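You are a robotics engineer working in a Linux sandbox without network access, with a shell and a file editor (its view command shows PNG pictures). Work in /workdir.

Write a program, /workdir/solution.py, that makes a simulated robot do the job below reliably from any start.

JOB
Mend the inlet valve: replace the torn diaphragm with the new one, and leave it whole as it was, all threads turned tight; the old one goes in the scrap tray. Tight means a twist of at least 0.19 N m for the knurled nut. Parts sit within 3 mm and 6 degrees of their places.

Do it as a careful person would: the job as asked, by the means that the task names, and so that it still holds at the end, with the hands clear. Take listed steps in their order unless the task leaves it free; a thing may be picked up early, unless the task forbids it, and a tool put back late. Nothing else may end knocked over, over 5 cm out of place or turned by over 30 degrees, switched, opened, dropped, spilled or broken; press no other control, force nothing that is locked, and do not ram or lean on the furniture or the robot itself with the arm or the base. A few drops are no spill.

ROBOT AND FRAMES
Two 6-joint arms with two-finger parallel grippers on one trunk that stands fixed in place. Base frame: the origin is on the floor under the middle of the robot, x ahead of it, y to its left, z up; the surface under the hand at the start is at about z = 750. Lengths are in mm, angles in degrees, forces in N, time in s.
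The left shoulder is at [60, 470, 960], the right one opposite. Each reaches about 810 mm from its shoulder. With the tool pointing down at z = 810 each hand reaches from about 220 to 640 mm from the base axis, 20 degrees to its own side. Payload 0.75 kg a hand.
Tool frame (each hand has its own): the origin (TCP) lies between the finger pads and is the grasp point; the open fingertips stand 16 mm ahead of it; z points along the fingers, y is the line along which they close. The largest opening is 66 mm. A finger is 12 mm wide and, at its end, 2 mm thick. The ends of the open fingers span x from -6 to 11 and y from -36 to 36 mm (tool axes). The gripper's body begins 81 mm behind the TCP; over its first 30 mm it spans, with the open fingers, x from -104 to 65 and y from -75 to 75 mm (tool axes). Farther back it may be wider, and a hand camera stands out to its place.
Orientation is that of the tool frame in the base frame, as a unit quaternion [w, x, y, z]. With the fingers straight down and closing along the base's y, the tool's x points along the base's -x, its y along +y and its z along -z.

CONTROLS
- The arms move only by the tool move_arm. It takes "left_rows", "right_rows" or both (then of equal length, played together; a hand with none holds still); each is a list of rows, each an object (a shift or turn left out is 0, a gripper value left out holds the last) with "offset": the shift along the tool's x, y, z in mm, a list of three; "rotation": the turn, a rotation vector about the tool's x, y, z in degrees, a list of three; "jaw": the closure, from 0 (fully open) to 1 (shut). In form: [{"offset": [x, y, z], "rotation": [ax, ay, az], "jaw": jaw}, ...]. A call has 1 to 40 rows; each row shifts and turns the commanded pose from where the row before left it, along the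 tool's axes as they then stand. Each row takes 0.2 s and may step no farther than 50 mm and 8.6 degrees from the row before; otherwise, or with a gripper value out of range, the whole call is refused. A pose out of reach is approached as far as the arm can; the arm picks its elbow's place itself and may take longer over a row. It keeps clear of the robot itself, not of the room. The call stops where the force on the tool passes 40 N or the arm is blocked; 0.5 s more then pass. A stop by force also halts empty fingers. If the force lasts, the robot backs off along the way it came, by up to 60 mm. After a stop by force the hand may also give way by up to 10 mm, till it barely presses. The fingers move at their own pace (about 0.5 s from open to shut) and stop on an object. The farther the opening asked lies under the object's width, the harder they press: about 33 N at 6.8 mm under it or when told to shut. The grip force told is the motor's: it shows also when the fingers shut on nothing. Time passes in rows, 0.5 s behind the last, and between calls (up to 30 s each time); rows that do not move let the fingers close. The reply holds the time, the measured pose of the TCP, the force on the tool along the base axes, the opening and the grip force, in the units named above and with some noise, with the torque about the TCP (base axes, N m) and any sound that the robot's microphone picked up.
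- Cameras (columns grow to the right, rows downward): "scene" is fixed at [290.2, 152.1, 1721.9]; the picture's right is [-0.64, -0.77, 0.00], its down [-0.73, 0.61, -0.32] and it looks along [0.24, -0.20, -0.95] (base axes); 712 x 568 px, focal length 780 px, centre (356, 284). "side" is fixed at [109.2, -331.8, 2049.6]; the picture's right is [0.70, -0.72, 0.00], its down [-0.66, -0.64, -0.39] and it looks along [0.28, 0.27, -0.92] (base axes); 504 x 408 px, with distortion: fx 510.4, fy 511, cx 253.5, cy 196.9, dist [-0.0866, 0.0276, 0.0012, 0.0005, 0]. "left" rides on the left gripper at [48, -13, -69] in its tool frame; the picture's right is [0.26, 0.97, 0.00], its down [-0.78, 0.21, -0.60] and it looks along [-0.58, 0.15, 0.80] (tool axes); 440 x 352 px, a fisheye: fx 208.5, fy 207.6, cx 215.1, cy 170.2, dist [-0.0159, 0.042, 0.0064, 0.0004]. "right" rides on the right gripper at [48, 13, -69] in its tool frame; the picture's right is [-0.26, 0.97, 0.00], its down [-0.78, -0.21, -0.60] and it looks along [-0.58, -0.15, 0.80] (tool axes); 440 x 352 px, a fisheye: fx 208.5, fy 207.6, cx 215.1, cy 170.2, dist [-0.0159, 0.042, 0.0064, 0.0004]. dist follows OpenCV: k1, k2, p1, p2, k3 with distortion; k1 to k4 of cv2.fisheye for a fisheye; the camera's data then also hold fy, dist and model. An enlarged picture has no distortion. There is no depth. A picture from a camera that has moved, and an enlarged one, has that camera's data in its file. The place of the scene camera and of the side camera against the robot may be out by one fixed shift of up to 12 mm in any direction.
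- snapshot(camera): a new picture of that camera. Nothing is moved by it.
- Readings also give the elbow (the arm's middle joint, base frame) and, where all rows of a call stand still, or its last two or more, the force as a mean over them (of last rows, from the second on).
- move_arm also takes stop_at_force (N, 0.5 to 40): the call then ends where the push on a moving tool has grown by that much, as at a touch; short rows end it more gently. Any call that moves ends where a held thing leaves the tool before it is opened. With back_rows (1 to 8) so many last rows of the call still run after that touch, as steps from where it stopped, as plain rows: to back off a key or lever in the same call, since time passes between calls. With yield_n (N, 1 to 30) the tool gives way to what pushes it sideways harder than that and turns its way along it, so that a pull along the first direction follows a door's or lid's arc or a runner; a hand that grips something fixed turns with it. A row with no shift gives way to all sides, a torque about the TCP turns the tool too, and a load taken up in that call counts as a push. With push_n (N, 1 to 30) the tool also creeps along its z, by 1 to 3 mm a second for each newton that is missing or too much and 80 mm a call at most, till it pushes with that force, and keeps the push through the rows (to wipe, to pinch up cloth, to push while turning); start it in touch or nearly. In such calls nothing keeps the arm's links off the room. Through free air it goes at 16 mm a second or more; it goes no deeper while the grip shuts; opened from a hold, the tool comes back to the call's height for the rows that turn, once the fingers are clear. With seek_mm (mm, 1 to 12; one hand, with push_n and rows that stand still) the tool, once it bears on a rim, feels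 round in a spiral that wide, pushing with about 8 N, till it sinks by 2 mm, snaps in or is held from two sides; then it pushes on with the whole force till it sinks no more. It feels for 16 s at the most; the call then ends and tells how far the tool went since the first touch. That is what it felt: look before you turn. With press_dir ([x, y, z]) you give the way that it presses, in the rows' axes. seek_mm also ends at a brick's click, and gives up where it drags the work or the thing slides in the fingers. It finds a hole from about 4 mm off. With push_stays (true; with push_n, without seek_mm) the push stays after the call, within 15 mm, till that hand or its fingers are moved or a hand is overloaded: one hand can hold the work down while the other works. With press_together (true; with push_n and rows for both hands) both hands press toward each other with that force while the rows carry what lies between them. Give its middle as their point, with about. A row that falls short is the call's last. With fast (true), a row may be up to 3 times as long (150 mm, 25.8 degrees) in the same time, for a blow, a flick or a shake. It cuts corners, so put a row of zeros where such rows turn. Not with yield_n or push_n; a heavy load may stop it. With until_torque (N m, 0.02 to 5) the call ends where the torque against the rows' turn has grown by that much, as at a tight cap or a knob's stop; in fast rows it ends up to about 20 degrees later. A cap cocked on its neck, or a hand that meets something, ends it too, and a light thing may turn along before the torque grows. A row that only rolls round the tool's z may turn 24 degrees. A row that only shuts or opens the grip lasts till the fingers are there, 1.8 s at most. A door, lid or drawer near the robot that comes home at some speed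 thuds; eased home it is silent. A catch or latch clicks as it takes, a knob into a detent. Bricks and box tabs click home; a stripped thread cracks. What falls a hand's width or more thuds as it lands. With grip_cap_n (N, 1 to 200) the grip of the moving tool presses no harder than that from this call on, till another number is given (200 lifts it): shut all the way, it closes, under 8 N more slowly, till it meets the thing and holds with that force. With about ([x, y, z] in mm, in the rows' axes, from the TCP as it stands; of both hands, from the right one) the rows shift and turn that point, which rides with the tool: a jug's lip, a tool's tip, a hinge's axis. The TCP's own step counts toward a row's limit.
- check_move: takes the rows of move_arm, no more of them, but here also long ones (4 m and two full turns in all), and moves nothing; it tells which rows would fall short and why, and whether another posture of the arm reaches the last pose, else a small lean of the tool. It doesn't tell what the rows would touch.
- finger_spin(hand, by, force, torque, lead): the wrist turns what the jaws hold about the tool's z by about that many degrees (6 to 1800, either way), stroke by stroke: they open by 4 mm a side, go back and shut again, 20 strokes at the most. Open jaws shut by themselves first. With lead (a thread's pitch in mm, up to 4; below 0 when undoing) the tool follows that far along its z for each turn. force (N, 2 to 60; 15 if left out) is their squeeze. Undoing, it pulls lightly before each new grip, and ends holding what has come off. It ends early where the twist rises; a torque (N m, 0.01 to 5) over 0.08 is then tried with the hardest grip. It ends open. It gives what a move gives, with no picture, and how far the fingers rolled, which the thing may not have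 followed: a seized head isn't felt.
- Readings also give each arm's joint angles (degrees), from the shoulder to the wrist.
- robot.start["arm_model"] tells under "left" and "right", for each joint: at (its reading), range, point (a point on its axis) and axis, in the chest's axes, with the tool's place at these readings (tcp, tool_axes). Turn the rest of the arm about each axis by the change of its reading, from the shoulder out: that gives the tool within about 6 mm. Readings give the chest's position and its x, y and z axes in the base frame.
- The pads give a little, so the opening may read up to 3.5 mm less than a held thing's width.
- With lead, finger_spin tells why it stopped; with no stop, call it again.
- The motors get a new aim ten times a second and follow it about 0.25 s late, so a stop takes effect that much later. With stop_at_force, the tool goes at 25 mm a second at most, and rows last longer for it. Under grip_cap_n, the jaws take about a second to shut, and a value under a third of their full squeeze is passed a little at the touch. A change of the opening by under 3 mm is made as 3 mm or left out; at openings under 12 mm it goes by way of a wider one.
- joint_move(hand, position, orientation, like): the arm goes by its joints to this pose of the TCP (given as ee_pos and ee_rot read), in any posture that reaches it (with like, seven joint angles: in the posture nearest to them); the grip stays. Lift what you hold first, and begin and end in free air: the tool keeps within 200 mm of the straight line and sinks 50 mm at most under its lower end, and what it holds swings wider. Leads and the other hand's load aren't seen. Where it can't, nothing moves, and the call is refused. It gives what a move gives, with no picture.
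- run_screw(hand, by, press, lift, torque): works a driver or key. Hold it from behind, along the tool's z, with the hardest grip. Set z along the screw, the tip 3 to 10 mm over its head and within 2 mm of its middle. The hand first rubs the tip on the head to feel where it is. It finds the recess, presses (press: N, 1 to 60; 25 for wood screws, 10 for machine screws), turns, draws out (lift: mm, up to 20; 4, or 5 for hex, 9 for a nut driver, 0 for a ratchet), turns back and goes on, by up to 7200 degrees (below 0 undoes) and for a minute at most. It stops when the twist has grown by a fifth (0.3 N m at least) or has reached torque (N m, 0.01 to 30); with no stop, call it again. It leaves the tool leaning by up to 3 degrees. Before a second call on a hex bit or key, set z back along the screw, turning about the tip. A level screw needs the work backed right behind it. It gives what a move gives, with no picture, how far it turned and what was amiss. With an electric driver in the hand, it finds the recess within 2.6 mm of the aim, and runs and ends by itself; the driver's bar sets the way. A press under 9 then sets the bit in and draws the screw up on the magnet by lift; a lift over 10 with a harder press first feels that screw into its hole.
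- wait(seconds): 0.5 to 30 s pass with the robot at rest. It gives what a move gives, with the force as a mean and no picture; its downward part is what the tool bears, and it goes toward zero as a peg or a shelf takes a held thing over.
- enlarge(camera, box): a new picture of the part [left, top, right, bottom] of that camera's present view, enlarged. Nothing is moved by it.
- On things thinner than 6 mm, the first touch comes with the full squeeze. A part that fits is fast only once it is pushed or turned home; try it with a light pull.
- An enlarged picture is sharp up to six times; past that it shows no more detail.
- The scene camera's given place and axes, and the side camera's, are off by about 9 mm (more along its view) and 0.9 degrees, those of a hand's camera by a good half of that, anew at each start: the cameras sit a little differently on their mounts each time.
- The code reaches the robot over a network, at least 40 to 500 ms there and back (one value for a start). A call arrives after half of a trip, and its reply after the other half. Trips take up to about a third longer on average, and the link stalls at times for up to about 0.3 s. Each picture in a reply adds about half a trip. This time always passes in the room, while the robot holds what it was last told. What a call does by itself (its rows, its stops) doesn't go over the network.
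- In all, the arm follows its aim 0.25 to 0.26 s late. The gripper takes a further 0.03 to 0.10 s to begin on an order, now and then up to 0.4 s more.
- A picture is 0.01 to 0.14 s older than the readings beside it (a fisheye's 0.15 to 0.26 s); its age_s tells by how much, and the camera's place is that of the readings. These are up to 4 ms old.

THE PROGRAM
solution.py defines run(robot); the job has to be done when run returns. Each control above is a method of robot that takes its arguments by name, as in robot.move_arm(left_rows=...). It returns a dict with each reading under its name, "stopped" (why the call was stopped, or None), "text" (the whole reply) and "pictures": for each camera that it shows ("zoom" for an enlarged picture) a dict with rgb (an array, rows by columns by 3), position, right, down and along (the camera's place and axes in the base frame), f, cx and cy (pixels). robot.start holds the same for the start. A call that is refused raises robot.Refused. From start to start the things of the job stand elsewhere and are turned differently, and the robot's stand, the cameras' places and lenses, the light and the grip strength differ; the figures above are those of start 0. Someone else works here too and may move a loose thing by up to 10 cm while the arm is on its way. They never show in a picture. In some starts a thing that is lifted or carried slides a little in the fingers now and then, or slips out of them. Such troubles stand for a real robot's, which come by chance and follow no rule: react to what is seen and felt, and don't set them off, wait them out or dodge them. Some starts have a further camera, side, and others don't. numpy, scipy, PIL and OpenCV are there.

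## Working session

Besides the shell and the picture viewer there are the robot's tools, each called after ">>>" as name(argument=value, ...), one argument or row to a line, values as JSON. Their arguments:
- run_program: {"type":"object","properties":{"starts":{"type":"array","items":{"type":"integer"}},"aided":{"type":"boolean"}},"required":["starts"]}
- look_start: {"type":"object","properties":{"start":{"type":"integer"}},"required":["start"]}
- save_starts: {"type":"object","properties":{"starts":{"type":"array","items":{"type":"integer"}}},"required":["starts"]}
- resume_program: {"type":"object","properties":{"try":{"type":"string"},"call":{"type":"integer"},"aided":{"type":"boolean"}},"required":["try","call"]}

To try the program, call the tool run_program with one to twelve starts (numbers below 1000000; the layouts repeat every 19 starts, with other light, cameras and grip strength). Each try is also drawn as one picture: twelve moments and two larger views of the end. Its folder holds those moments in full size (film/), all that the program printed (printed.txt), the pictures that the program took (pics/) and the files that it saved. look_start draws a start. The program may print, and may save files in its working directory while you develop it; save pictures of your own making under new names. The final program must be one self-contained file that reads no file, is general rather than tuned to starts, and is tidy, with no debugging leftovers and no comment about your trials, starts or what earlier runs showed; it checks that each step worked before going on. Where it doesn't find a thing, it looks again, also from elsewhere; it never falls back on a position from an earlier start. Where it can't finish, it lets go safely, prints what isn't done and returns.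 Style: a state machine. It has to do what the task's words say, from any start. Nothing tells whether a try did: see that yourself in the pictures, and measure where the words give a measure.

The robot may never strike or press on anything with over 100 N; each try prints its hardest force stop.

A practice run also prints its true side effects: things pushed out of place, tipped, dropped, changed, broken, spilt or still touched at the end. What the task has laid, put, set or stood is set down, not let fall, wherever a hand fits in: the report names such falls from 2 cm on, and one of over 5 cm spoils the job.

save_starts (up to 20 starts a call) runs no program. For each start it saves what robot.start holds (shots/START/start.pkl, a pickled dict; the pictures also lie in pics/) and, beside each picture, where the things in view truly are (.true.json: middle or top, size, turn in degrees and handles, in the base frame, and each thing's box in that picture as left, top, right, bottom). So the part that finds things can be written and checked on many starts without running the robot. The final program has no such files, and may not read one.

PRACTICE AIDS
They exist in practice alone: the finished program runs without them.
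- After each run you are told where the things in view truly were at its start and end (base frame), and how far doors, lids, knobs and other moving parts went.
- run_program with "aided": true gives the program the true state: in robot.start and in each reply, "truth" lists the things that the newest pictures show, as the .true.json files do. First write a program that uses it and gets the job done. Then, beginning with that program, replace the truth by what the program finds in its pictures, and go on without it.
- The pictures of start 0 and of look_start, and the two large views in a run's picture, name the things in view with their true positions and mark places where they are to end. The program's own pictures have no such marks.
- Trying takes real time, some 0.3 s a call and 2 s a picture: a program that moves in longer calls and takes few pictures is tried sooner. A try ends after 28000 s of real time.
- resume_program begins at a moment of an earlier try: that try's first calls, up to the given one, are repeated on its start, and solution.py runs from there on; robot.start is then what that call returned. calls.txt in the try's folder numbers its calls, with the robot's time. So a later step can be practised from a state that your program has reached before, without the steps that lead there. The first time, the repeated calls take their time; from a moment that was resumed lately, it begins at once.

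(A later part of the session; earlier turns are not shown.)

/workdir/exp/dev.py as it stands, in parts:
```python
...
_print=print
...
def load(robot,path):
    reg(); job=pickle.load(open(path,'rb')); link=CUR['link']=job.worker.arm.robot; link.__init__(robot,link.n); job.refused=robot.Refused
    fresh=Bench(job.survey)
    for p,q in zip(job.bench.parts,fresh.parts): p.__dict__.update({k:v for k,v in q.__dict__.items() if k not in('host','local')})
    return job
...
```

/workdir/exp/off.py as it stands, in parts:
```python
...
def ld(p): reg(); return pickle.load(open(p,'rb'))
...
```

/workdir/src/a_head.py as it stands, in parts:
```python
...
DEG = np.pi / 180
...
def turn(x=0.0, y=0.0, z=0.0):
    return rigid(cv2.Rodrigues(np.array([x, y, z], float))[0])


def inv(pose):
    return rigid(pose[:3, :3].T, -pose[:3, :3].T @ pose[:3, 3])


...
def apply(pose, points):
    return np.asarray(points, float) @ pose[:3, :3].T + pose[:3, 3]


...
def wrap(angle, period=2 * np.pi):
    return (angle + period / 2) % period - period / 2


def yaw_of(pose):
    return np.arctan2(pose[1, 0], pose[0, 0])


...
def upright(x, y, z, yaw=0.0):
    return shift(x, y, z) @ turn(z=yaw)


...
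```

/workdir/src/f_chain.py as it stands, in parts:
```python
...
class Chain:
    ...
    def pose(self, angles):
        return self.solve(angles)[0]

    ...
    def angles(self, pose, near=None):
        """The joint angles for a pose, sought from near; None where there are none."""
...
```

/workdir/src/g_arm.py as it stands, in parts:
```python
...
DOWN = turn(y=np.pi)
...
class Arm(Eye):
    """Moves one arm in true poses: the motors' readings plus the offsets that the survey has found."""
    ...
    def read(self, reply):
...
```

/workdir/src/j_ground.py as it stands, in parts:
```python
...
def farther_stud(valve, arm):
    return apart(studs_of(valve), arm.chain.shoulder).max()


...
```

```bash
cd /workdir; ls runs | tail -12; cat exp/off.py exp/tr.sh exp/sub.py; nproc; free -g | head -2; df -h /workdir | tail -1
```

```text
037_start4
038_start0
038_start4
038_start7
039_start1
039_start16
039_start2
039_start3
039_start5
039_start7
039_start8
039_start9
# offline: gives all src + dev names, and ld(path)
import glob,os
os.environ['OMP_NUM_THREADS']='1'
_n=__name__; __name__='<run_path>'
for _f in sorted(glob.glob('/workdir/src/[a-z]_*.py'))+['/workdir/exp/dev.py']: exec(compile(open(_f).read(),_f,'exec'))
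def ld(p): reg(); return pickle.load(open(p,'rb'))
def overlay(pic,scene,scale=2,col=(255,0,255),only=99):
    v=View(pic); im=cv2.resize(pic['rgb'],None,fx=scale,fy=scale,interpolation=cv2.INTER_CUBIC)
    for i,(m,p) in enumerate(scene[:only]):
        import copy
        mm=[copy.copy(s) for s in m]
        for s in mm: s.fit=True
        e=Edges(v,mm,p,[x for j,x in enumerate(scene) if j!=i],spacing=3,guard=1.0)
        for q in (v.project(apply(p,e.points))+.5)*scale-.5: cv2.circle(im,(int(round(q[0]*8)),int(round(q[1]*8))),5,col,-1,cv2.LINE_AA,3)
    return im
def sheet(ims,path,cols=3):
    h=max(i.shape[0] for i in ims); w=max(i.shape[1] for i in ims); rows=-(-len(ims)//cols); o=np.zeros((rows*h,cols*w,3),np.uint8)
    for k,i in enumerate(ims): o[k//cols*h:k//cols*h+i.shape[0],k%cols*w:k%cols*w+i.shape[1]]=i
    cv2.imwrite(path,o[...,::-1])
def geofit(obs,build,P,free,iters=3,width=2.0,fixpose=False,verbose=True):
    """obs: list of dict(view,pose,others,key,prior,guess); build(P,key)->solids"""
    for it in range(iters):
        keys={o['key'] for o in obs}
        base={k:build(P,k) for k in keys}
        pert={n:{k:build({**P,n:P[n]+0.05},k) for k in keys} for n in free}
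        H=np.zeros((len(free),)*2);g=np.zeros(len(free));store=[];res=[]
        for o in obs:
            v=o['view'];S=base[o['key']]; e=Edges(v,S,o['pose'],o['others'])
            if len(e.points)<10: store.append(None); continue
            px,J=edge_slopes(v,e,o['pose']); off,w=edge_offsets(v,e,px,width*1.5)
            w=np.minimum(w/0.4,1)/(1+(off/width)**2)**2/1.5**2; res.append(off[w>0.1])
            G=np.zeros((len(px),len(free))); si=e.origin[:,0].astype(int)
            for j,n in enumerate(free):
                for s in np.unique(si):
                    m=si==s; C=pert[n][o['key']][s].corners; a=C[e.origin[m,1].astype(int)]; b=C[e.origin[m,2].astype(int)]
                    G[m,j]=np.sum((a+e.origin[m,3:4]*(b-a)-e.points[m])*J[m,:3],1)/0.05
            F=np.linalg.inv(o['prior']); A=J.T@(w[:,None]*J)+F; B=J.T@(w[:,None]*G); a=J.T@(w*off)-F@to_vector(inv(o['guess'])@o['pose'])
            Ai=np.linalg.inv(A); H+=G.T@(w[:,None]*G)-B.T@Ai@B; g+=G.T@(w*off)-B.T@Ai@a; store.append((Ai,B,a))
        H+=np.eye(len(free))*1.0
        d=np.linalg.solve(H,g)
        for n,x in zip(free,d): P[n]+=x
        for o,s in zip(obs,store):
            if s: o['pose']=o['pose']@from_vector(s[0]@(s[2]-s[1]@d))
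    sd=np.sqrt(np.diag(np.linalg.inv(H)))
    if verbose: print('med res %.2f'%np.median(np.abs(np.concatenate(res))),' '.join('%s=%.2f(%.2f)'%(n,P[n],s) for n,s in zip(free,sd)))
def pic_of(s): return {**s['pic'],'rgb':cv2.imdecode(s['jpg'],1)}
def show(run,ids,cols=4,scale=.75):
    S=ld(f'/workdir/runs/{run}/shots.pkl')
    ims=[cv2.resize(overlay(pic_of(S[i]),[(S[i]['solids'],S[i]['fit'].pose)]+list(S[i]['others']),1,only=1),None,fx=scale,fy=scale,interpolation=cv2.INTER_AREA) for i in ids]
    for i,im in zip(ids,ims): cv2.putText(im,str(i),(3,14),0,.5,(0,255,0),1)
    sheet(ims,'/tmp/o.png',min(cols,len(ims))); return S
def moves(run,step=3):
    S=ld(f'/workdir/runs/{run}/shots.pkl'); last=None; out=[]
    for i,s in enumerate(S):
        b=[t for t in s['truth'] or [] if 'body' in t['name']]
        if b:
            c=np.r_[b[0]['centre'][:2],b[0]['yaw']]
            if last is None or np.abs(c-last).max()>=step: out.append('@%d %d,%d,%d'%(s['call'],*c)); last=c
    _print(run,'; '.join(out))
#!/bin/bash
# tr.sh run from to : compact trace
awk -v a=$2 -v b=$3 '$1>=a && $1<=b' /workdir/runs/$1/trace.txt | grep -v "${4:-height\|jaw}" | sed 's/knurled //; s/  */ /g; s/\[ /[/; s/-0\.\([] ]\)/0\1/g; s/\([0-9]\)\.\([] ]\)/\1\2/g' | cut -c1-100 | awk '/ roll /{printf "%s/%s ", $3,$7; next}{print}'
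def sub(f,a,b,n=1):
    f='/workdir/'+f; s=open(f).read(); assert s.count(a)>=1,(f,a); assert n!=1 or s.count(a)==1,(f,a,s.count(a)); open(f,'w').write(s.replace(a,b))
2
               total        used        free      shared  buff/cache   available
Mem:               3           0           3           0           0           3
/dev/vda        252G  2.2G   79G   3% /
```

```bash
cd /workdir && cat > exp/coil.py <<'E'
import sys
exec(open('/workdir/exp/off.py').read())
for run in sys.argv[1:]:
    S=ld(f'/workdir/runs/{run}/shots.pkl'); last=None; out=[]
    for i,s in enumerate(S):
        T={t['name']:t for t in s['truth'] or []}
        b=[t for n,t in T.items() if 'body' in n]; c=[t for n,t in T.items() if 'coil' in n]
        if b and c and np.hypot(*(np.array(b[0]['centre'][:2])-c[0]['centre'][:2]))<20 and c[0]['centre'][2]<845:
            d=round(float(wrap(c[0]['yaw']-b[0]['yaw'],360)))
            if d!=last: out.append('@%d %d (body %d)'%(s['call'],d,b[0]['yaw'])); last=d
    _print(run,'; '.join(out))
E
python3 -W ignore exp/coil.py 039_start5 039_start1 039_start3 039_start8 039_start9 039_start16; grep "STATE\|INSERT\|RUN_DOWN\|TWIST" runs/039_start5/trace.txt | tr '\n' ';'
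```

```text
039_start5 @6 0 (body -87); @489 1 (body -83); @560 0 (body -82); @568 -4 (body -82)
039_start1 @6 0 (body -66); @118 1 (body -67); @127 0 (body -66); @286 -1 (body -66); @614 0 (body -66)
039_start3 @6 0 (body -98)
039_start8 @6 0 (body -128); @824 1 (body -128); @883 0 (body -130)
039_start9 @6 0 (body -75); @369 1 (body -78); @375 0 (body -79); @667 -1 (body -79); @698 0 (body -79); @720 -1 (body -74); @726 0 (body -73); @732 -1 (body -70); @771 0 (body -69); @896 -1 (body -74)
039_start16 @6 0 (body -76); @379 -1 (body -79); @670 0 (body -79); @780 -1 (body -77); @787 0 (body -76); @877 -1 (body -75)
   0 === STATE find_valve t 0;   7 === STATE look_round t 8;  89 === STATE plan t 144; 101 === STATE bring_near t 162; 126 === STATE take_off_nuts t 191; 257 === STATE strip t 401; 332 === STATE move_plunger t 496; 347 INSERT right plunger t 514; 366 === STATE take_out_old t 536; 390 === STATE build_up t 570; 402 INSERT right new diaphragm t 587; 433 INSERT right bonnet t 623; 469 INSERT right coil t 664; 503 INSERT right yoke t 702; 524 === STATE run_nuts_down t 724; 536 INSERT right knurled nut t 739; 558 RUN_DOWN right knurled nut t 768; 614 INSERT right knurled nut t 852; 628 RUN_DOWN right knurled nut t 873; 660 === STATE tighten t 927; 660 TWIST right knurled nut t 927; 676 TWIST right knurled nut t 946; 695 TWIST right knurled nut t 968; 711 TWIST right knurled nut t 986; 724 === STATE scrap_old t 1001; 752 === STATE put_back t 1041; 752 === STATE inspect t 1041;
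```

```bash
cd /workdir && exp/tr.sh 039_start5 520 615 "xxx"; python3 -W ignore -c "
exec(open('/workdir/exp/off.py').read())
S=ld('runs/039_start5/shots.pkl')
for i,s in enumerate(S):
    if 540<s['call']<590: _print(i,s['call'],s['tag'],[(t['name'][:6],np.round(t['centre'],1).tolist(),t['yaw']) for t in s['truth'] if any(w in t['name'] for w in ('body','coil','plug','yoke'))])
"
```

```text
 521 jaw 46 45.9
 523 see#130 r valve 0.80 n271 [0.1 -0.1 -0.1 -0.1 -0.3 0.1]
 524 see#131 r yoke 0.94 n239 [0.3 -0.3 -0.4 -1.4 -0.5 0.1]
 524 sits True [0 0 0 0 0 0.2]
 524 === STATE run_nuts_down t 724
 524 PICK right nut t 724
 529 see#132 r nut 0.77 n110 [-0.8 -1.2 -0.8 0 0.1 0 ]
 531 see#133 r nut 0.83 n158 [0.4 -0.9 -0.1 0 -0.1 0 ]
 532 settle [0.7 0.3 0.4]
 533 jaw 0 24.1
 536 see#134 r nut@hand 0.65 n143 [0.2 0.4 0.3 0 0 0.1]
 536 lift True
 536 INSERT right nut t 739
 541 see#135 r valve 0.89 n339 [1.2 0.5 -1.1 0 0 0 ]
 543 settle [-0.2 0 0 ]
 544 see#136 r valve 0.89 n311 [0 0 0.2 0.2 0 0.1]
 545 see#137 r nut@hand 0.63 n137 [0.3 0.4 0.1 -0.2 0 0 ]
 553 poise [0.5 0.5] up 5.5 elbow 48
 555 dip lag -0.2 F -0.1
 556 sink left 3.9 [-1 0.5] F 0.7
159/0.02  558 RUN_DOWN right nut t 768
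 560 see#138 r valve 0.81 n317 [-0.5 -0.2 0.1 0 -0.1 0.9]
 560 see#139 r nut 0.60 n33 [-0.1 -0.1 0.4 0 0 0 ]
 560 height 5.5 count 5.1
 562 settle [0 -0.2 -0.1]
 563 jaw 0 23.8
159/0.02  568 see#140 r valve 0.70 n255 [-0.4 -0.6 -0.2 -0.3 -0.2 -0.5]
 568 see#141 r nut 0.75 n40 [0.1 0 0.9 0 0 0 ]
 568 height 5.1 count 4.2
 573 settle [-0.3 -0.3 0.6]
 574 jaw 0 24.1
159/0.07  578 see#142 r valve 0.70 n259 [0 -0.3 -0.2 -0.2 0 0.2]
 578 see#143 r nut 0.67 n35 [0.1 0 1 0 0 0 ]
 578 height 4.3 count 3.3
 580 settle [0.1 -0.4 -0.2]
 581 jaw 0 24.1
159/0.02  585 see#144 r valve 0.70 n271 [-0.2 -0.5 -0.1 -0.1 0 0.6]
 585 see#145 r nut 0.74 n40 [0.1 0 0.9 0 0 0 ]
 585 height 3.4 count 2.4
 586 settle [-0.4 0.1 1.4]
 587 jaw 0 23.5
159/0.05  591 see#146 r valve 0.70 n260 [0.5 0.3 0.3 0 0 0.5]
 591 see#147 r nut 0.62 n33 [0 0 1 0 0 0]
 591 height 2.5 count 1.6
 593 settle [0 0.3 -0.2]
 594 jaw 0 24.1
159/0.00  598 see#148 r valve 0.69 n262 [-0.7 -1.2 0.2 -0.1 -0.1 0.8]
 598 see#149 r valve 0.69 n261 [-0.7 -1.2 0.2 -0.1 -0.1 0.8]
 598 see#150 r nut 0.68 n36 [0.1 0 1 0 0 0 ]
 598 height 1.7 count 0.7
 599 settle [-0.3 0.6 1 ]
 600 jaw 0 23.8
8/0.06  602 PICK right nut t 838
 607 see#151 r nut 0.76 n116 [-0.9 -2.2 0.1 -0.1 -0.2 0 ]
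 609 see#152 r nut 0.79 n152 [0.3 -0.2 -0.1 0 -0.1 0 ]
 610 settle [0.5 -0.4 0.6]
 611 jaw 0 23.8
 614 see#153 r nut@hand 0.65 n142 [0.2 0.3 0.2 0 0 0 ]
 614 lift True
 614 INSERT right nut t 852
135 541 valve [('inlet ', [434.0, -86.0, 816.0], -83.0), ('soleno', [423.0, -87.0, 839.0], -82.0), ('yoke p', [434.0, -86.0, 858.0], -82.0), ('coil p', [399.0, -90.0, 842.0], -82.0)]
136 544 valve [('inlet ', [434.0, -86.0, 816.0], -83.0), ('soleno', [423.0, -87.0, 839.0], -82.0), ('yoke p', [434.0, -86.0, 858.0], -82.0), ('coil p', [399.0, -90.0, 842.0], -82.0)]
137 545 knurled nut@hand [('inlet ', [434.0, -86.0, 816.0], -83.0), ('soleno', [423.0, -87.0, 839.0], -82.0), ('yoke p', [434.0, -86.0, 858.0], -82.0), ('coil p', [399.0, -90.0, 842.0], -82.0)]
138 560 valve [('inlet ', [434.0, -86.0, 816.0], -82.0), ('soleno', [422.0, -87.0, 839.0], -82.0), ('yoke p', [434.0, -86.0, 858.0], -82.0), ('coil p', [399.0, -90.0, 842.0], -82.0)]
139 560 knurled nut [('inlet ', [434.0, -86.0, 816.0], -82.0), ('soleno', [422.0, -87.0, 839.0], -82.0), ('yoke p', [434.0, -86.0, 858.0], -82.0), ('coil p', [399.0, -90.0, 842.0], -82.0)]
140 568 valve [('inlet ', [434.0, -86.0, 816.0], -82.0), ('soleno', [422.0, -85.0, 839.0], -86.0), ('yoke p', [434.0, -85.0, 858.0], -82.0), ('coil p', [399.0, -86.0, 842.0], -86.0)]
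141 568 knurled nut [('inlet ', [434.0, -86.0, 816.0], -82.0), ('soleno', [422.0, -85.0, 839.0], -86.0), ('yoke p', [434.0, -85.0, 858.0], -82.0), ('coil p', [399.0, -86.0, 842.0], -86.0)]
142 578 valve [('inlet ', [434.0, -85.0, 816.0], -82.0), ('soleno', [422.0, -85.0, 839.0], -86.0), ('yoke p', [434.0, -85.0, 858.0], -82.0), ('coil p', [399.0, -86.0, 842.0], -86.0)]
143 578 knurled nut [('inlet ', [434.0, -85.0, 816.0], -82.0), ('soleno', [422.0, -85.0, 839.0], -86.0), ('yoke p', [434.0, -85.0, 858.0], -82.0), ('coil p', [399.0, -86.0, 842.0], -86.0)]
144 585 valve [('inlet ', [433.0, -85.0, 816.0], -82.0), ('soleno', [421.0, -85.0, 839.0], -86.0), ('yoke p', [433.0, -85.0, 858.0], -82.0), ('coil p', [398.0, -87.0, 842.0], -86.0)]
145 585 knurled nut [('inlet ', [433.0, -85.0, 816.0], -82.0), ('soleno', [421.0, -85.0, 839.0], -86.0), ('yoke p', [433.0, -85.0, 858.0], -82.0), ('coil p', [398.0, -87.0, 842.0], -86.0)]
```

```bash
cd /workdir && cat > exp/strokes.py <<'E'
import sys
exec(open('/workdir/exp/off.py').read())
for run in sys.argv[1:]:
    L=ld(f'/workdir/runs/{run}/log.pkl'); job=ld(sorted(glob.glob(f'/workdir/runs/{run}/s0*.pkl'))[-1]); arm=job.worker.arm
    ops={}
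    for ln in open(f'/workdir/runs/{run}/trace.txt'):
        w=ln.split()
        if len(w)>2 and w[1]=='roll': ops[int(w[0])]=1
    G=[];O=[]
    for nm,q0,a0,q,a,F,M,n,known,call in L:
        if nm==arm.name and n>8 and np.array_equal(a0[:5],a[:5]):
            p0,p1,pa=(arm.chain.pose(x+arm.offsets)[:3,3] for x in (q0,q,a))
            (G if call in ops else O).append((pa[2]-p0[2],p1[2]-p0[2],np.hypot(*(p1-p0)[:2])))
    for nm,X in(('grip',G),('open',O)):
        _print(run,nm,' '.join('%.0f:%.1f/%.1f'%x for x in sorted(X)[::2]))
E
python3 -W ignore exp/strokes.py 039_start5 039_start1 039_start9 039_start7
```

```text
039_start5 grip 1:-1.1/0.3 3:-1.1/0.7 6:-1.1/0.5 7:-0.9/0.3 8:-1.5/0.6 9:0.8/0.2 15:0.6/0.3 16:0.5/0.3 18:-0.9/0.3 19:0.2/0.2 21:0.6/0.4 23:0.8/0.8 23:1.3/0.1 23:-0.2/1.6
039_start5 open 4:-2.5/0.7 5:-0.6/0.1 7:-0.1/0.3 8:1.1/0.7 9:-0.1/0.2 9:-0.1/0.7 15:-0.7/0.7 16:-0.0/0.4 19:0.1/0.4 20:1.7/0.5 21:-1.3/0.9 23:0.9/0.3 23:3.0/1.1
039_start1 grip 3:-1.3/0.3 5:-0.9/0.5 5:-1.1/0.5 6:0.7/0.4 7:0.5/0.4 8:0.8/0.3 9:-0.9/0.8 9:0.7/0.3 19:1.0/1.3 20:0.9/0.5 21:1.1/1.1 22:0.7/0.5 23:-0.5/1.5 24:0.7/0.6
039_start1 open 6:-3.3/1.1 6:-1.7/0.9 7:-2.3/2.3 7:-0.3/0.4 7:-1.4/2.1 8:-0.9/0.9 10:-0.0/0.4 10:1.2/1.0 19:-0.6/1.6 20:1.0/1.0 22:0.2/0.2 22:0.6/0.5 23:1.3/0.9
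039_start9 grip 0:-0.9/1.1 4:-1.2/0.3 6:-0.0/0.1 8:-1.1/0.8 8:0.6/0.8 9:0.8/0.7 9:0.7/0.1 12:-1.0/0.5 15:0.8/0.2 18:-0.8/2.7 19:0.9/0.8 21:0.5/1.2 22:0.9/0.7 24:0.7/1.6
039_start9 open 2:-4.5/2.5 4:-2.4/0.5 8:-2.2/0.2 9:-1.3/1.3 9:-2.2/1.4 11:-5.2/1.1 12:-0.0/1.4 16:0.2/1.1 18:0.8/0.9 19:1.9/1.0 20:0.8/1.2 21:1.6/0.8 23:1.3/0.8
039_start7 grip 4:0.9/0.7 9:0.4/0.8 9:0.9/0.5 12:0.1/0.4 17:0.7/1.0 19:0.9/0.2 19:0.8/0.5 20:0.9/0.5
039_start7 open 3:-2.7/18.9 8:-1.0/1.1 8:-0.6/1.3 12:0.6/1.0 17:0.0/0.3 18:-1.0/0.9 19:-1.2/2.6
```

```bash
cd /workdir && cat src/f_chain.py; cat exp/mock.py; ls shots/0 shots/0/pics
```

```text
# ---------------------------------------------------------------- one arm's kinematics

JOINTS = [0, 1, 3, 4, 5, 6]


class Chain:
    """The arm as its motors read it."""

    def __init__(self, model, chest):
        self.zero = np.radians(np.array(model['at'])[JOINTS])
        self.range = np.radians(np.array(model['range'])[JOINTS])
        self.points = apply(chest, np.array(model['point'])[JOINTS])
        self.axes = unit(np.array(model['axis'])[JOINTS] @ chest[:3, :3].T)
        self.tool = chest @ rigid(Rotation.from_matrix(np.transpose(model['tool_axes'])).as_matrix(), model['tcp'])
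        self.shoulder = self.points[1]
        self.roll_way = np.sign(self.axes[5] @ self.tool[:3, 2])

    def solve(self, angles):
        """The tool's pose, its Jacobian in base axes, and the elbow's place."""
        pose, points, axes = np.eye(4), [], []
        for point, axis, angle in zip(self.points, self.axes, angles - self.zero):
            points.append(pose[:3, :3] @ point + pose[:3, 3])
            axes.append(pose[:3, :3] @ axis)
            rot = cv2.Rodrigues(axis * angle)[0]
            pose = pose @ rigid(rot, point - rot @ point)
        pose = pose @ self.tool
        return pose, np.hstack([np.cross(axes, pose[:3, 3] - points), axes]).T, points[2]

    def pose(self, angles):
        return self.solve(angles)[0]

    def rough(self, pose):
        """Joint angles of the usual posture that come near to a pose."""
        x, y = pose[:2, 3] - self.shoulder[:2]
        angles = np.r_[np.arctan2(y, x) * np.sign(self.axes[0, 2]), np.radians([20, 80, 0, 80, 0])]
        now, slopes, _ = self.solve(angles)
        angles[5] = wrap(yaw_of(pose) - yaw_of(now)) * np.sign(slopes[5, 5])
        return angles

    def angles(self, pose, near=None):
        """The joint angles for a pose, sought from near; None where there are none."""
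        angles = self.rough(pose) if near is None else np.array(near, float)
        for _ in range(40):
            now, slopes, _ = self.solve(angles)
            miss = pose_gap(now, pose)
            if np.abs(miss * [1, 1, 1, 300, 300, 300]).max() < 0.01:
                return angles
            step = np.linalg.solve(slopes + 1e-9 * np.eye(6), miss)
            angles += step * min(1.0, 0.3 / np.abs(step).max())
            angles[2] = max(angles[2], 13 * DEG)
        return None


def pose_gap(start, end):
    """The shift and the turn that lead from start to end, in base axes."""
    return np.r_[end[:3, 3] - start[:3, 3], cv2.Rodrigues(end[:3, :3] @ start[:3, :3].T)[0].ravel()]
# dry test of solution.py: perfect arms, fits return their guess.  python3 exp/mock.py [start]
import sys,pickle,os,numpy as np
os.makedirs('/tmp/mock',exist_ok=True); os.chdir('/tmp/mock')
G={'__name__':'<run_path>'}; exec(compile(open('/workdir/solution.py').read(),'solution.py','exec'),G); _print=print; globals().update({k:v for k,v in G.items() if not k.startswith('__') and k!='_print'})
class Mock:
    class Refused(Exception): pass
    def __init__(s,k):
        s.start=pickle.load(open(f'/workdir/shots/{k}/start.pkl','rb')); s.arms={h:Arm(s,h) for h in('left','right')}; s.q={h:a.angles for h,a in s.arms.items()}; s.op={h:66. for h in s.q}; s.t=0; s.a={h:q.copy() for h,q in s.q.items()}
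    def reply(s,**k):
        r=dict(t=s.t,stopped=None,text='',truth=[],**k)
        for h,q in s.q.items():
            q=q-np.radians([0,-.6,-.2,0,0,0]); q=s.a[h]=np.clip(s.a[h],q-FRICTION,q+FRICTION)
            p=s.arms[h].chain.pose(q); x,y,z,w=Rotation.from_matrix(p[:3,:3]).as_quat()
            r.update({h+'_ee_pos':p[:3,3],h+'_ee_rot':[w,x,y,z],h+'_joint angles':np.insert(np.degrees(q),2,0),h+'_opening':s.op[h],h+'_wrist_force':np.zeros(3),h+'_moment':np.zeros(3),h+'_grip_force':0})
        return r
    def move_arm(s,**k):
        for h in s.q:
            rows=k.get(h+'_rows',[]); assert len(rows)<=40; s.t+=len(rows)*.2+.35
            for r in rows:
                o,t=np.array(r.get('offset',[0,0,0.])),np.radians(r.get('rotation',[0,0,0.])); ch=s.arms[h].chain
                assert np.linalg.norm(o)<=50 and np.linalg.norm(t)<=(8.6 if t[:2].any() else 24)*DEG,r
                q=ch.angles(ch.pose(s.q[h])@from_vector(np.r_[o,t]),s.q[h]); assert q is not None,'reach'; s.q[h]=q
                if 'jaw' in r: s.op[h]=66*(1-r['jaw'])
        return s.reply()
    def joint_move(s,hand,like,**k): s.q[hand]=np.radians(np.delete(like,2)); s.t+=.9; return s.reply()
    def wait(s,seconds): return s.reply()
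    def cam(s,c):
        if c not in s.q: return dict(s.start['pictures'][c])
        p=s.arms[c].chain.pose(s.a[c])@s.arms[c].mount
        return {**s.start['pictures'][c],'position':p[:3,3],'right':p[:3,0],'down':p[:3,1],'along':p[:3,2]}
    def snapshot(s,camera): return {'pictures':{camera:s.cam(camera)}}
    def enlarge(s,camera,box): assert box[2]>box[0] and box[3]>box[1]; s.t+=.5; c=s.cam(camera); return {'pictures':{'zoom':{**c,'rgb':c['rgb'][:40,:40]}}}
G['_fit']=lambda v,m,g,p,o=():G['Fit'](g,np.diag([9,9,9,1e4,1e4,1e4]),.9,200)
G['save']=lambda *a:0; G['dump']=lambda:open('trace.txt','w').write('\n'.join(G['TRACE']))
G['Hand'].holds=lambda s,p:True
G['Hand'].spring_at_tips=lambda s:False; G['Hand'].sits=lambda s,p:True
import glob,json
def truth(k):
    out={}
    for f in glob.glob(f'/workdir/shots/{k}/pics/*.true.json'):
        j=json.load(open(f))
        for t in j if isinstance(j,list) else j['things']:
            if 'centre' in t and 'yaw' in t: out[t['name']]=upright(*t['centre'][:2],759,t['yaw']*DEG)
    return out
def likely(s,solids,around,reach,swing,count=4):
    n='scrap tray' if solids[0].stuff=='tray' else 'new diaphragm' if solids[0].stuff=='blue' else 'inlet valve body'
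    yield .8,T[n]
G['Snapshot'].likely_poses=likely
G['find_board']=lambda sn,v:T['inlet valve parts board']
def ground(s,bench,sn):
    s.bench=bench; gaps=outside(bench.board,BOARD_HALF,PLACES); s.floor=bench.level-9*(gaps>0); s.spots={}
    s.room=np.minimum(np.abs(gaps),np.minimum(PLACES[...,0]-200,640-PLACES[...,0]))
G['Ground'].__init__=ground
_r=Mock.reply
def reply(s,**k):
    r=_r(s,**k)
    for h in s.q:
        r[h+'_moment']=np.array([0,0,.35])
        if s.op[h]==0: r[h+'_opening']=55.
    return r
Mock.reply=reply
for k in sys.argv[1:] or [4]:
    T=truth(k); M=Mock(k); G['TRACE'].clear(); G['run'](M); _print('mock',k,'t %.0f'%M.t,'calls',G['CUR']['link'].n)
shots/0:
pics
start.pkl

shots/0/pics:
000_left.json
000_left.png
000_left.true.json
000_right.json
000_right.png
000_right.true.json
000_scene.json
000_scene.png
000_scene.true.json
000_side.json
000_side.png
000_side.true.json
```

```bash
cd /workdir && cat > exp/dragtest.py <<'E'
import sys,json
exec(open('/workdir/exp/off.py').read())
def truth(k):
    out={}
    for f in glob.glob(f'/workdir/shots/{k}/pics/*.true.json'):
        j=json.load(open(f))
        for t in j if isinstance(j,list) else j['things']:
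            if 'centre' in t and 'yaw' in t: out[t['name']]=upright(*t['centre'][:2],759,t['yaw']*DEG)
    return out
class R: pass
for k in range(19):
    r=R(); r.start=pickle.load(open(f'/workdir/shots/{k}/start.pkl','rb'))
    arms=[Arm(r,h) for h in('right','left')]; V=truth(k)['inlet valve body']
    arm=min(arms,key=lambda a:farther_stud(V,a)); near=np.sign(apply(inv(V),arm.chain.shoulder)[0])
    if k==0: _print(np.degrees(arm.chain.range).round().tolist())
    s=''
    for end in(near,-near):
        for lean in(0,15,30):
            q=arm.chain.angles(V@upright(40*end,0,43,np.pi*(end>0))@turn(y=-lean*DEG)@DOWN)
            s+=' | ' +('-' if q is None else 'e%d r%d'%(q[2]/DEG,wrap(q[5])/DEG))
    _print(k,arm.name[0],'%d/%d'%tuple(farther_stud(V,a) for a in arms),'yaw %d'%(yaw_of(V)/DEG),s)
E
python3 -W ignore exp/dragtest.py; grep -v "see#\|settle" runs/039_start2/trace.txt | sed -n 1,22p | cut -c1-150
```

```text
[[-175.0, 175.0], [-104.0, 70.0], [2.0, 178.0], [-175.0, 175.0], [-105.0, 126.0], [-175.0, 175.0]]
0 r 611/778 yaw -110  | e61 r-36 | e77 r-46 | e89 r-70 | - | - | -
1 r 541/768 yaw -66  | e71 r-79 | e74 r-92 | e75 r-106 | e63 r109 | e54 r117 | e42 r121
2 r 590/698 yaw -44  | e35 r93 | e30 r99 | e16 r102 | e35 r-94 | e30 r-100 | -
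3 r 530/822 yaw -98  | e85 r-53 | e94 r-70 | e101 r-96 | e67 r133 | e51 r139 | e16 r136
4 r 551/707 yaw -89  | e80 r-48 | e90 r-64 | e98 r-90 | e58 r137 | e34 r141 | -
5 r 574/707 yaw -87  | e71 r-51 | e82 r-65 | e90 r-88 | e46 r134 | - | -
6 r 563/780 yaw -83  | e70 r-63 | e78 r-77 | e84 r-96 | e53 r123 | e32 r128 | -
7 l 689/601 yaw -91  | e61 r-47 | e74 r-59 | e84 r-81 | e18 r137 | - | -
8 r 609/850 yaw -128  | e65 r-25 | e82 r-34 | e95 r-58 | - | - | -
9 l 682/621 yaw -75  | e58 r-31 | e76 r-40 | e89 r-63 | - | - | -
10 r 621/644 yaw -96  | e56 r-36 | e73 r-46 | e86 r-68 | - | - | -
11 l 697/615 yaw -102  | e48 r-59 | e61 r-70 | e69 r-87 | - | - | -
12 r 607/708 yaw -72  | e48 r-66 | e58 r-77 | e64 r-92 | - | - | -
13 r 599/738 yaw -116  | e69 r-25 | e85 r-34 | e97 r-60 | e22 r157 | - | -
14 r 623/717 yaw -128  | e61 r-11 | e80 r-15 | e95 r-30 | - | - | -
15 r 567/700 yaw -88  | e74 r-49 | e85 r-63 | e93 r-88 | e50 r136 | - | -
16 r 605/667 yaw -76  | e54 r-58 | e66 r-70 | e74 r-88 | - | - | -
17 r 619/781 yaw -114  | e58 r-32 | e76 r-42 | e89 r-65 | - | - | -
18 r 614/677 yaw -72  | e46 r-63 | e57 r-74 | e65 r-89 | - | - | -
   0 === STATE find_valve t 0
  12 === STATE look_round t 8
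  39   jaw 24 24.0
  41   jaw 46 46.4
  42 CAL right [-0.   0.5 -0.8  1.8 -3.5 -1.1] [ 50.2   9.8 -71.5] sag [ 0.  -1.5 -0.5 -0.  -0.   0. ]
  71   jaw 24 24.4
  73   jaw 46 46.4
  74 CAL left [-1.1  0.3 -1.1  1.7 -1.1  1.2] [ 47.   -9.2 -65.3] sag [-0.  -1.6 -0.3  0.2 -0.1 -0.1]
  94 === STATE plan t 153
  96 FIND left scrap tray t 158
 102 FIND right new diaphragm t 168
 106 === STATE bring_near t 171
 106 DRAG [486. -46. 760.] [456. -71. 760.]
 106 PRINT bring_near: the right arm does not reach far enough
 106 RECOVER None
 108   jaw 66.0 66.0
 113 === STATE bring_near t 179
 113 DRAG [486. -46. 760.] [456. -71. 760.]
 113 PRINT bring_near: the right arm does not reach far enough
 113 RECOVER None
 115   jaw 66.0 66.0
 120 === STATE bring_near t 186
```

```bash
cd /workdir && python3 -W ignore -c "
exec(open('/workdir/exp/off.py').read())
job=ld('runs/039_start2/s0106_bring_near.pkl'); arm=job.worker.arm
for V in (job.survey.valve,job.station):
  near=np.sign(apply(inv(V),arm.chain.shoulder)[0]); s=''
  for end in(near,-near):
        for lean in(0,8,15,22,30):
            q=arm.chain.angles(V@upright(40*end,0,43,np.pi*(end>0))@turn(y=-lean*DEG)@DOWN)
            s+=' | ' +('-' if q is None else 'e%d r%d'%(q[2]/DEG,wrap(q[5])/DEG))
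  _print(V[:3,3],yaw_of(V)/DEG,near,arm.chain.shoulder,s)
"
```

```text
[485.76 -45.68 760.47] -44.01178275839711 -1.0 [  59.91 -470.11  960.1 ]  | e23 r92 | e19 r95 | - | - | - | e20 r-94 | - | - | - | -
[455.76 -70.68 760.47] -44.01178275839711 -1.0 [  59.91 -470.11  960.1 ]  | e54 r93 | e52 r98 | e51 r102 | e49 r106 | e46 r109 | e53 r-94 | e52 r-99 | e50 r-103 | e47 r-107 | e44 r-110
```

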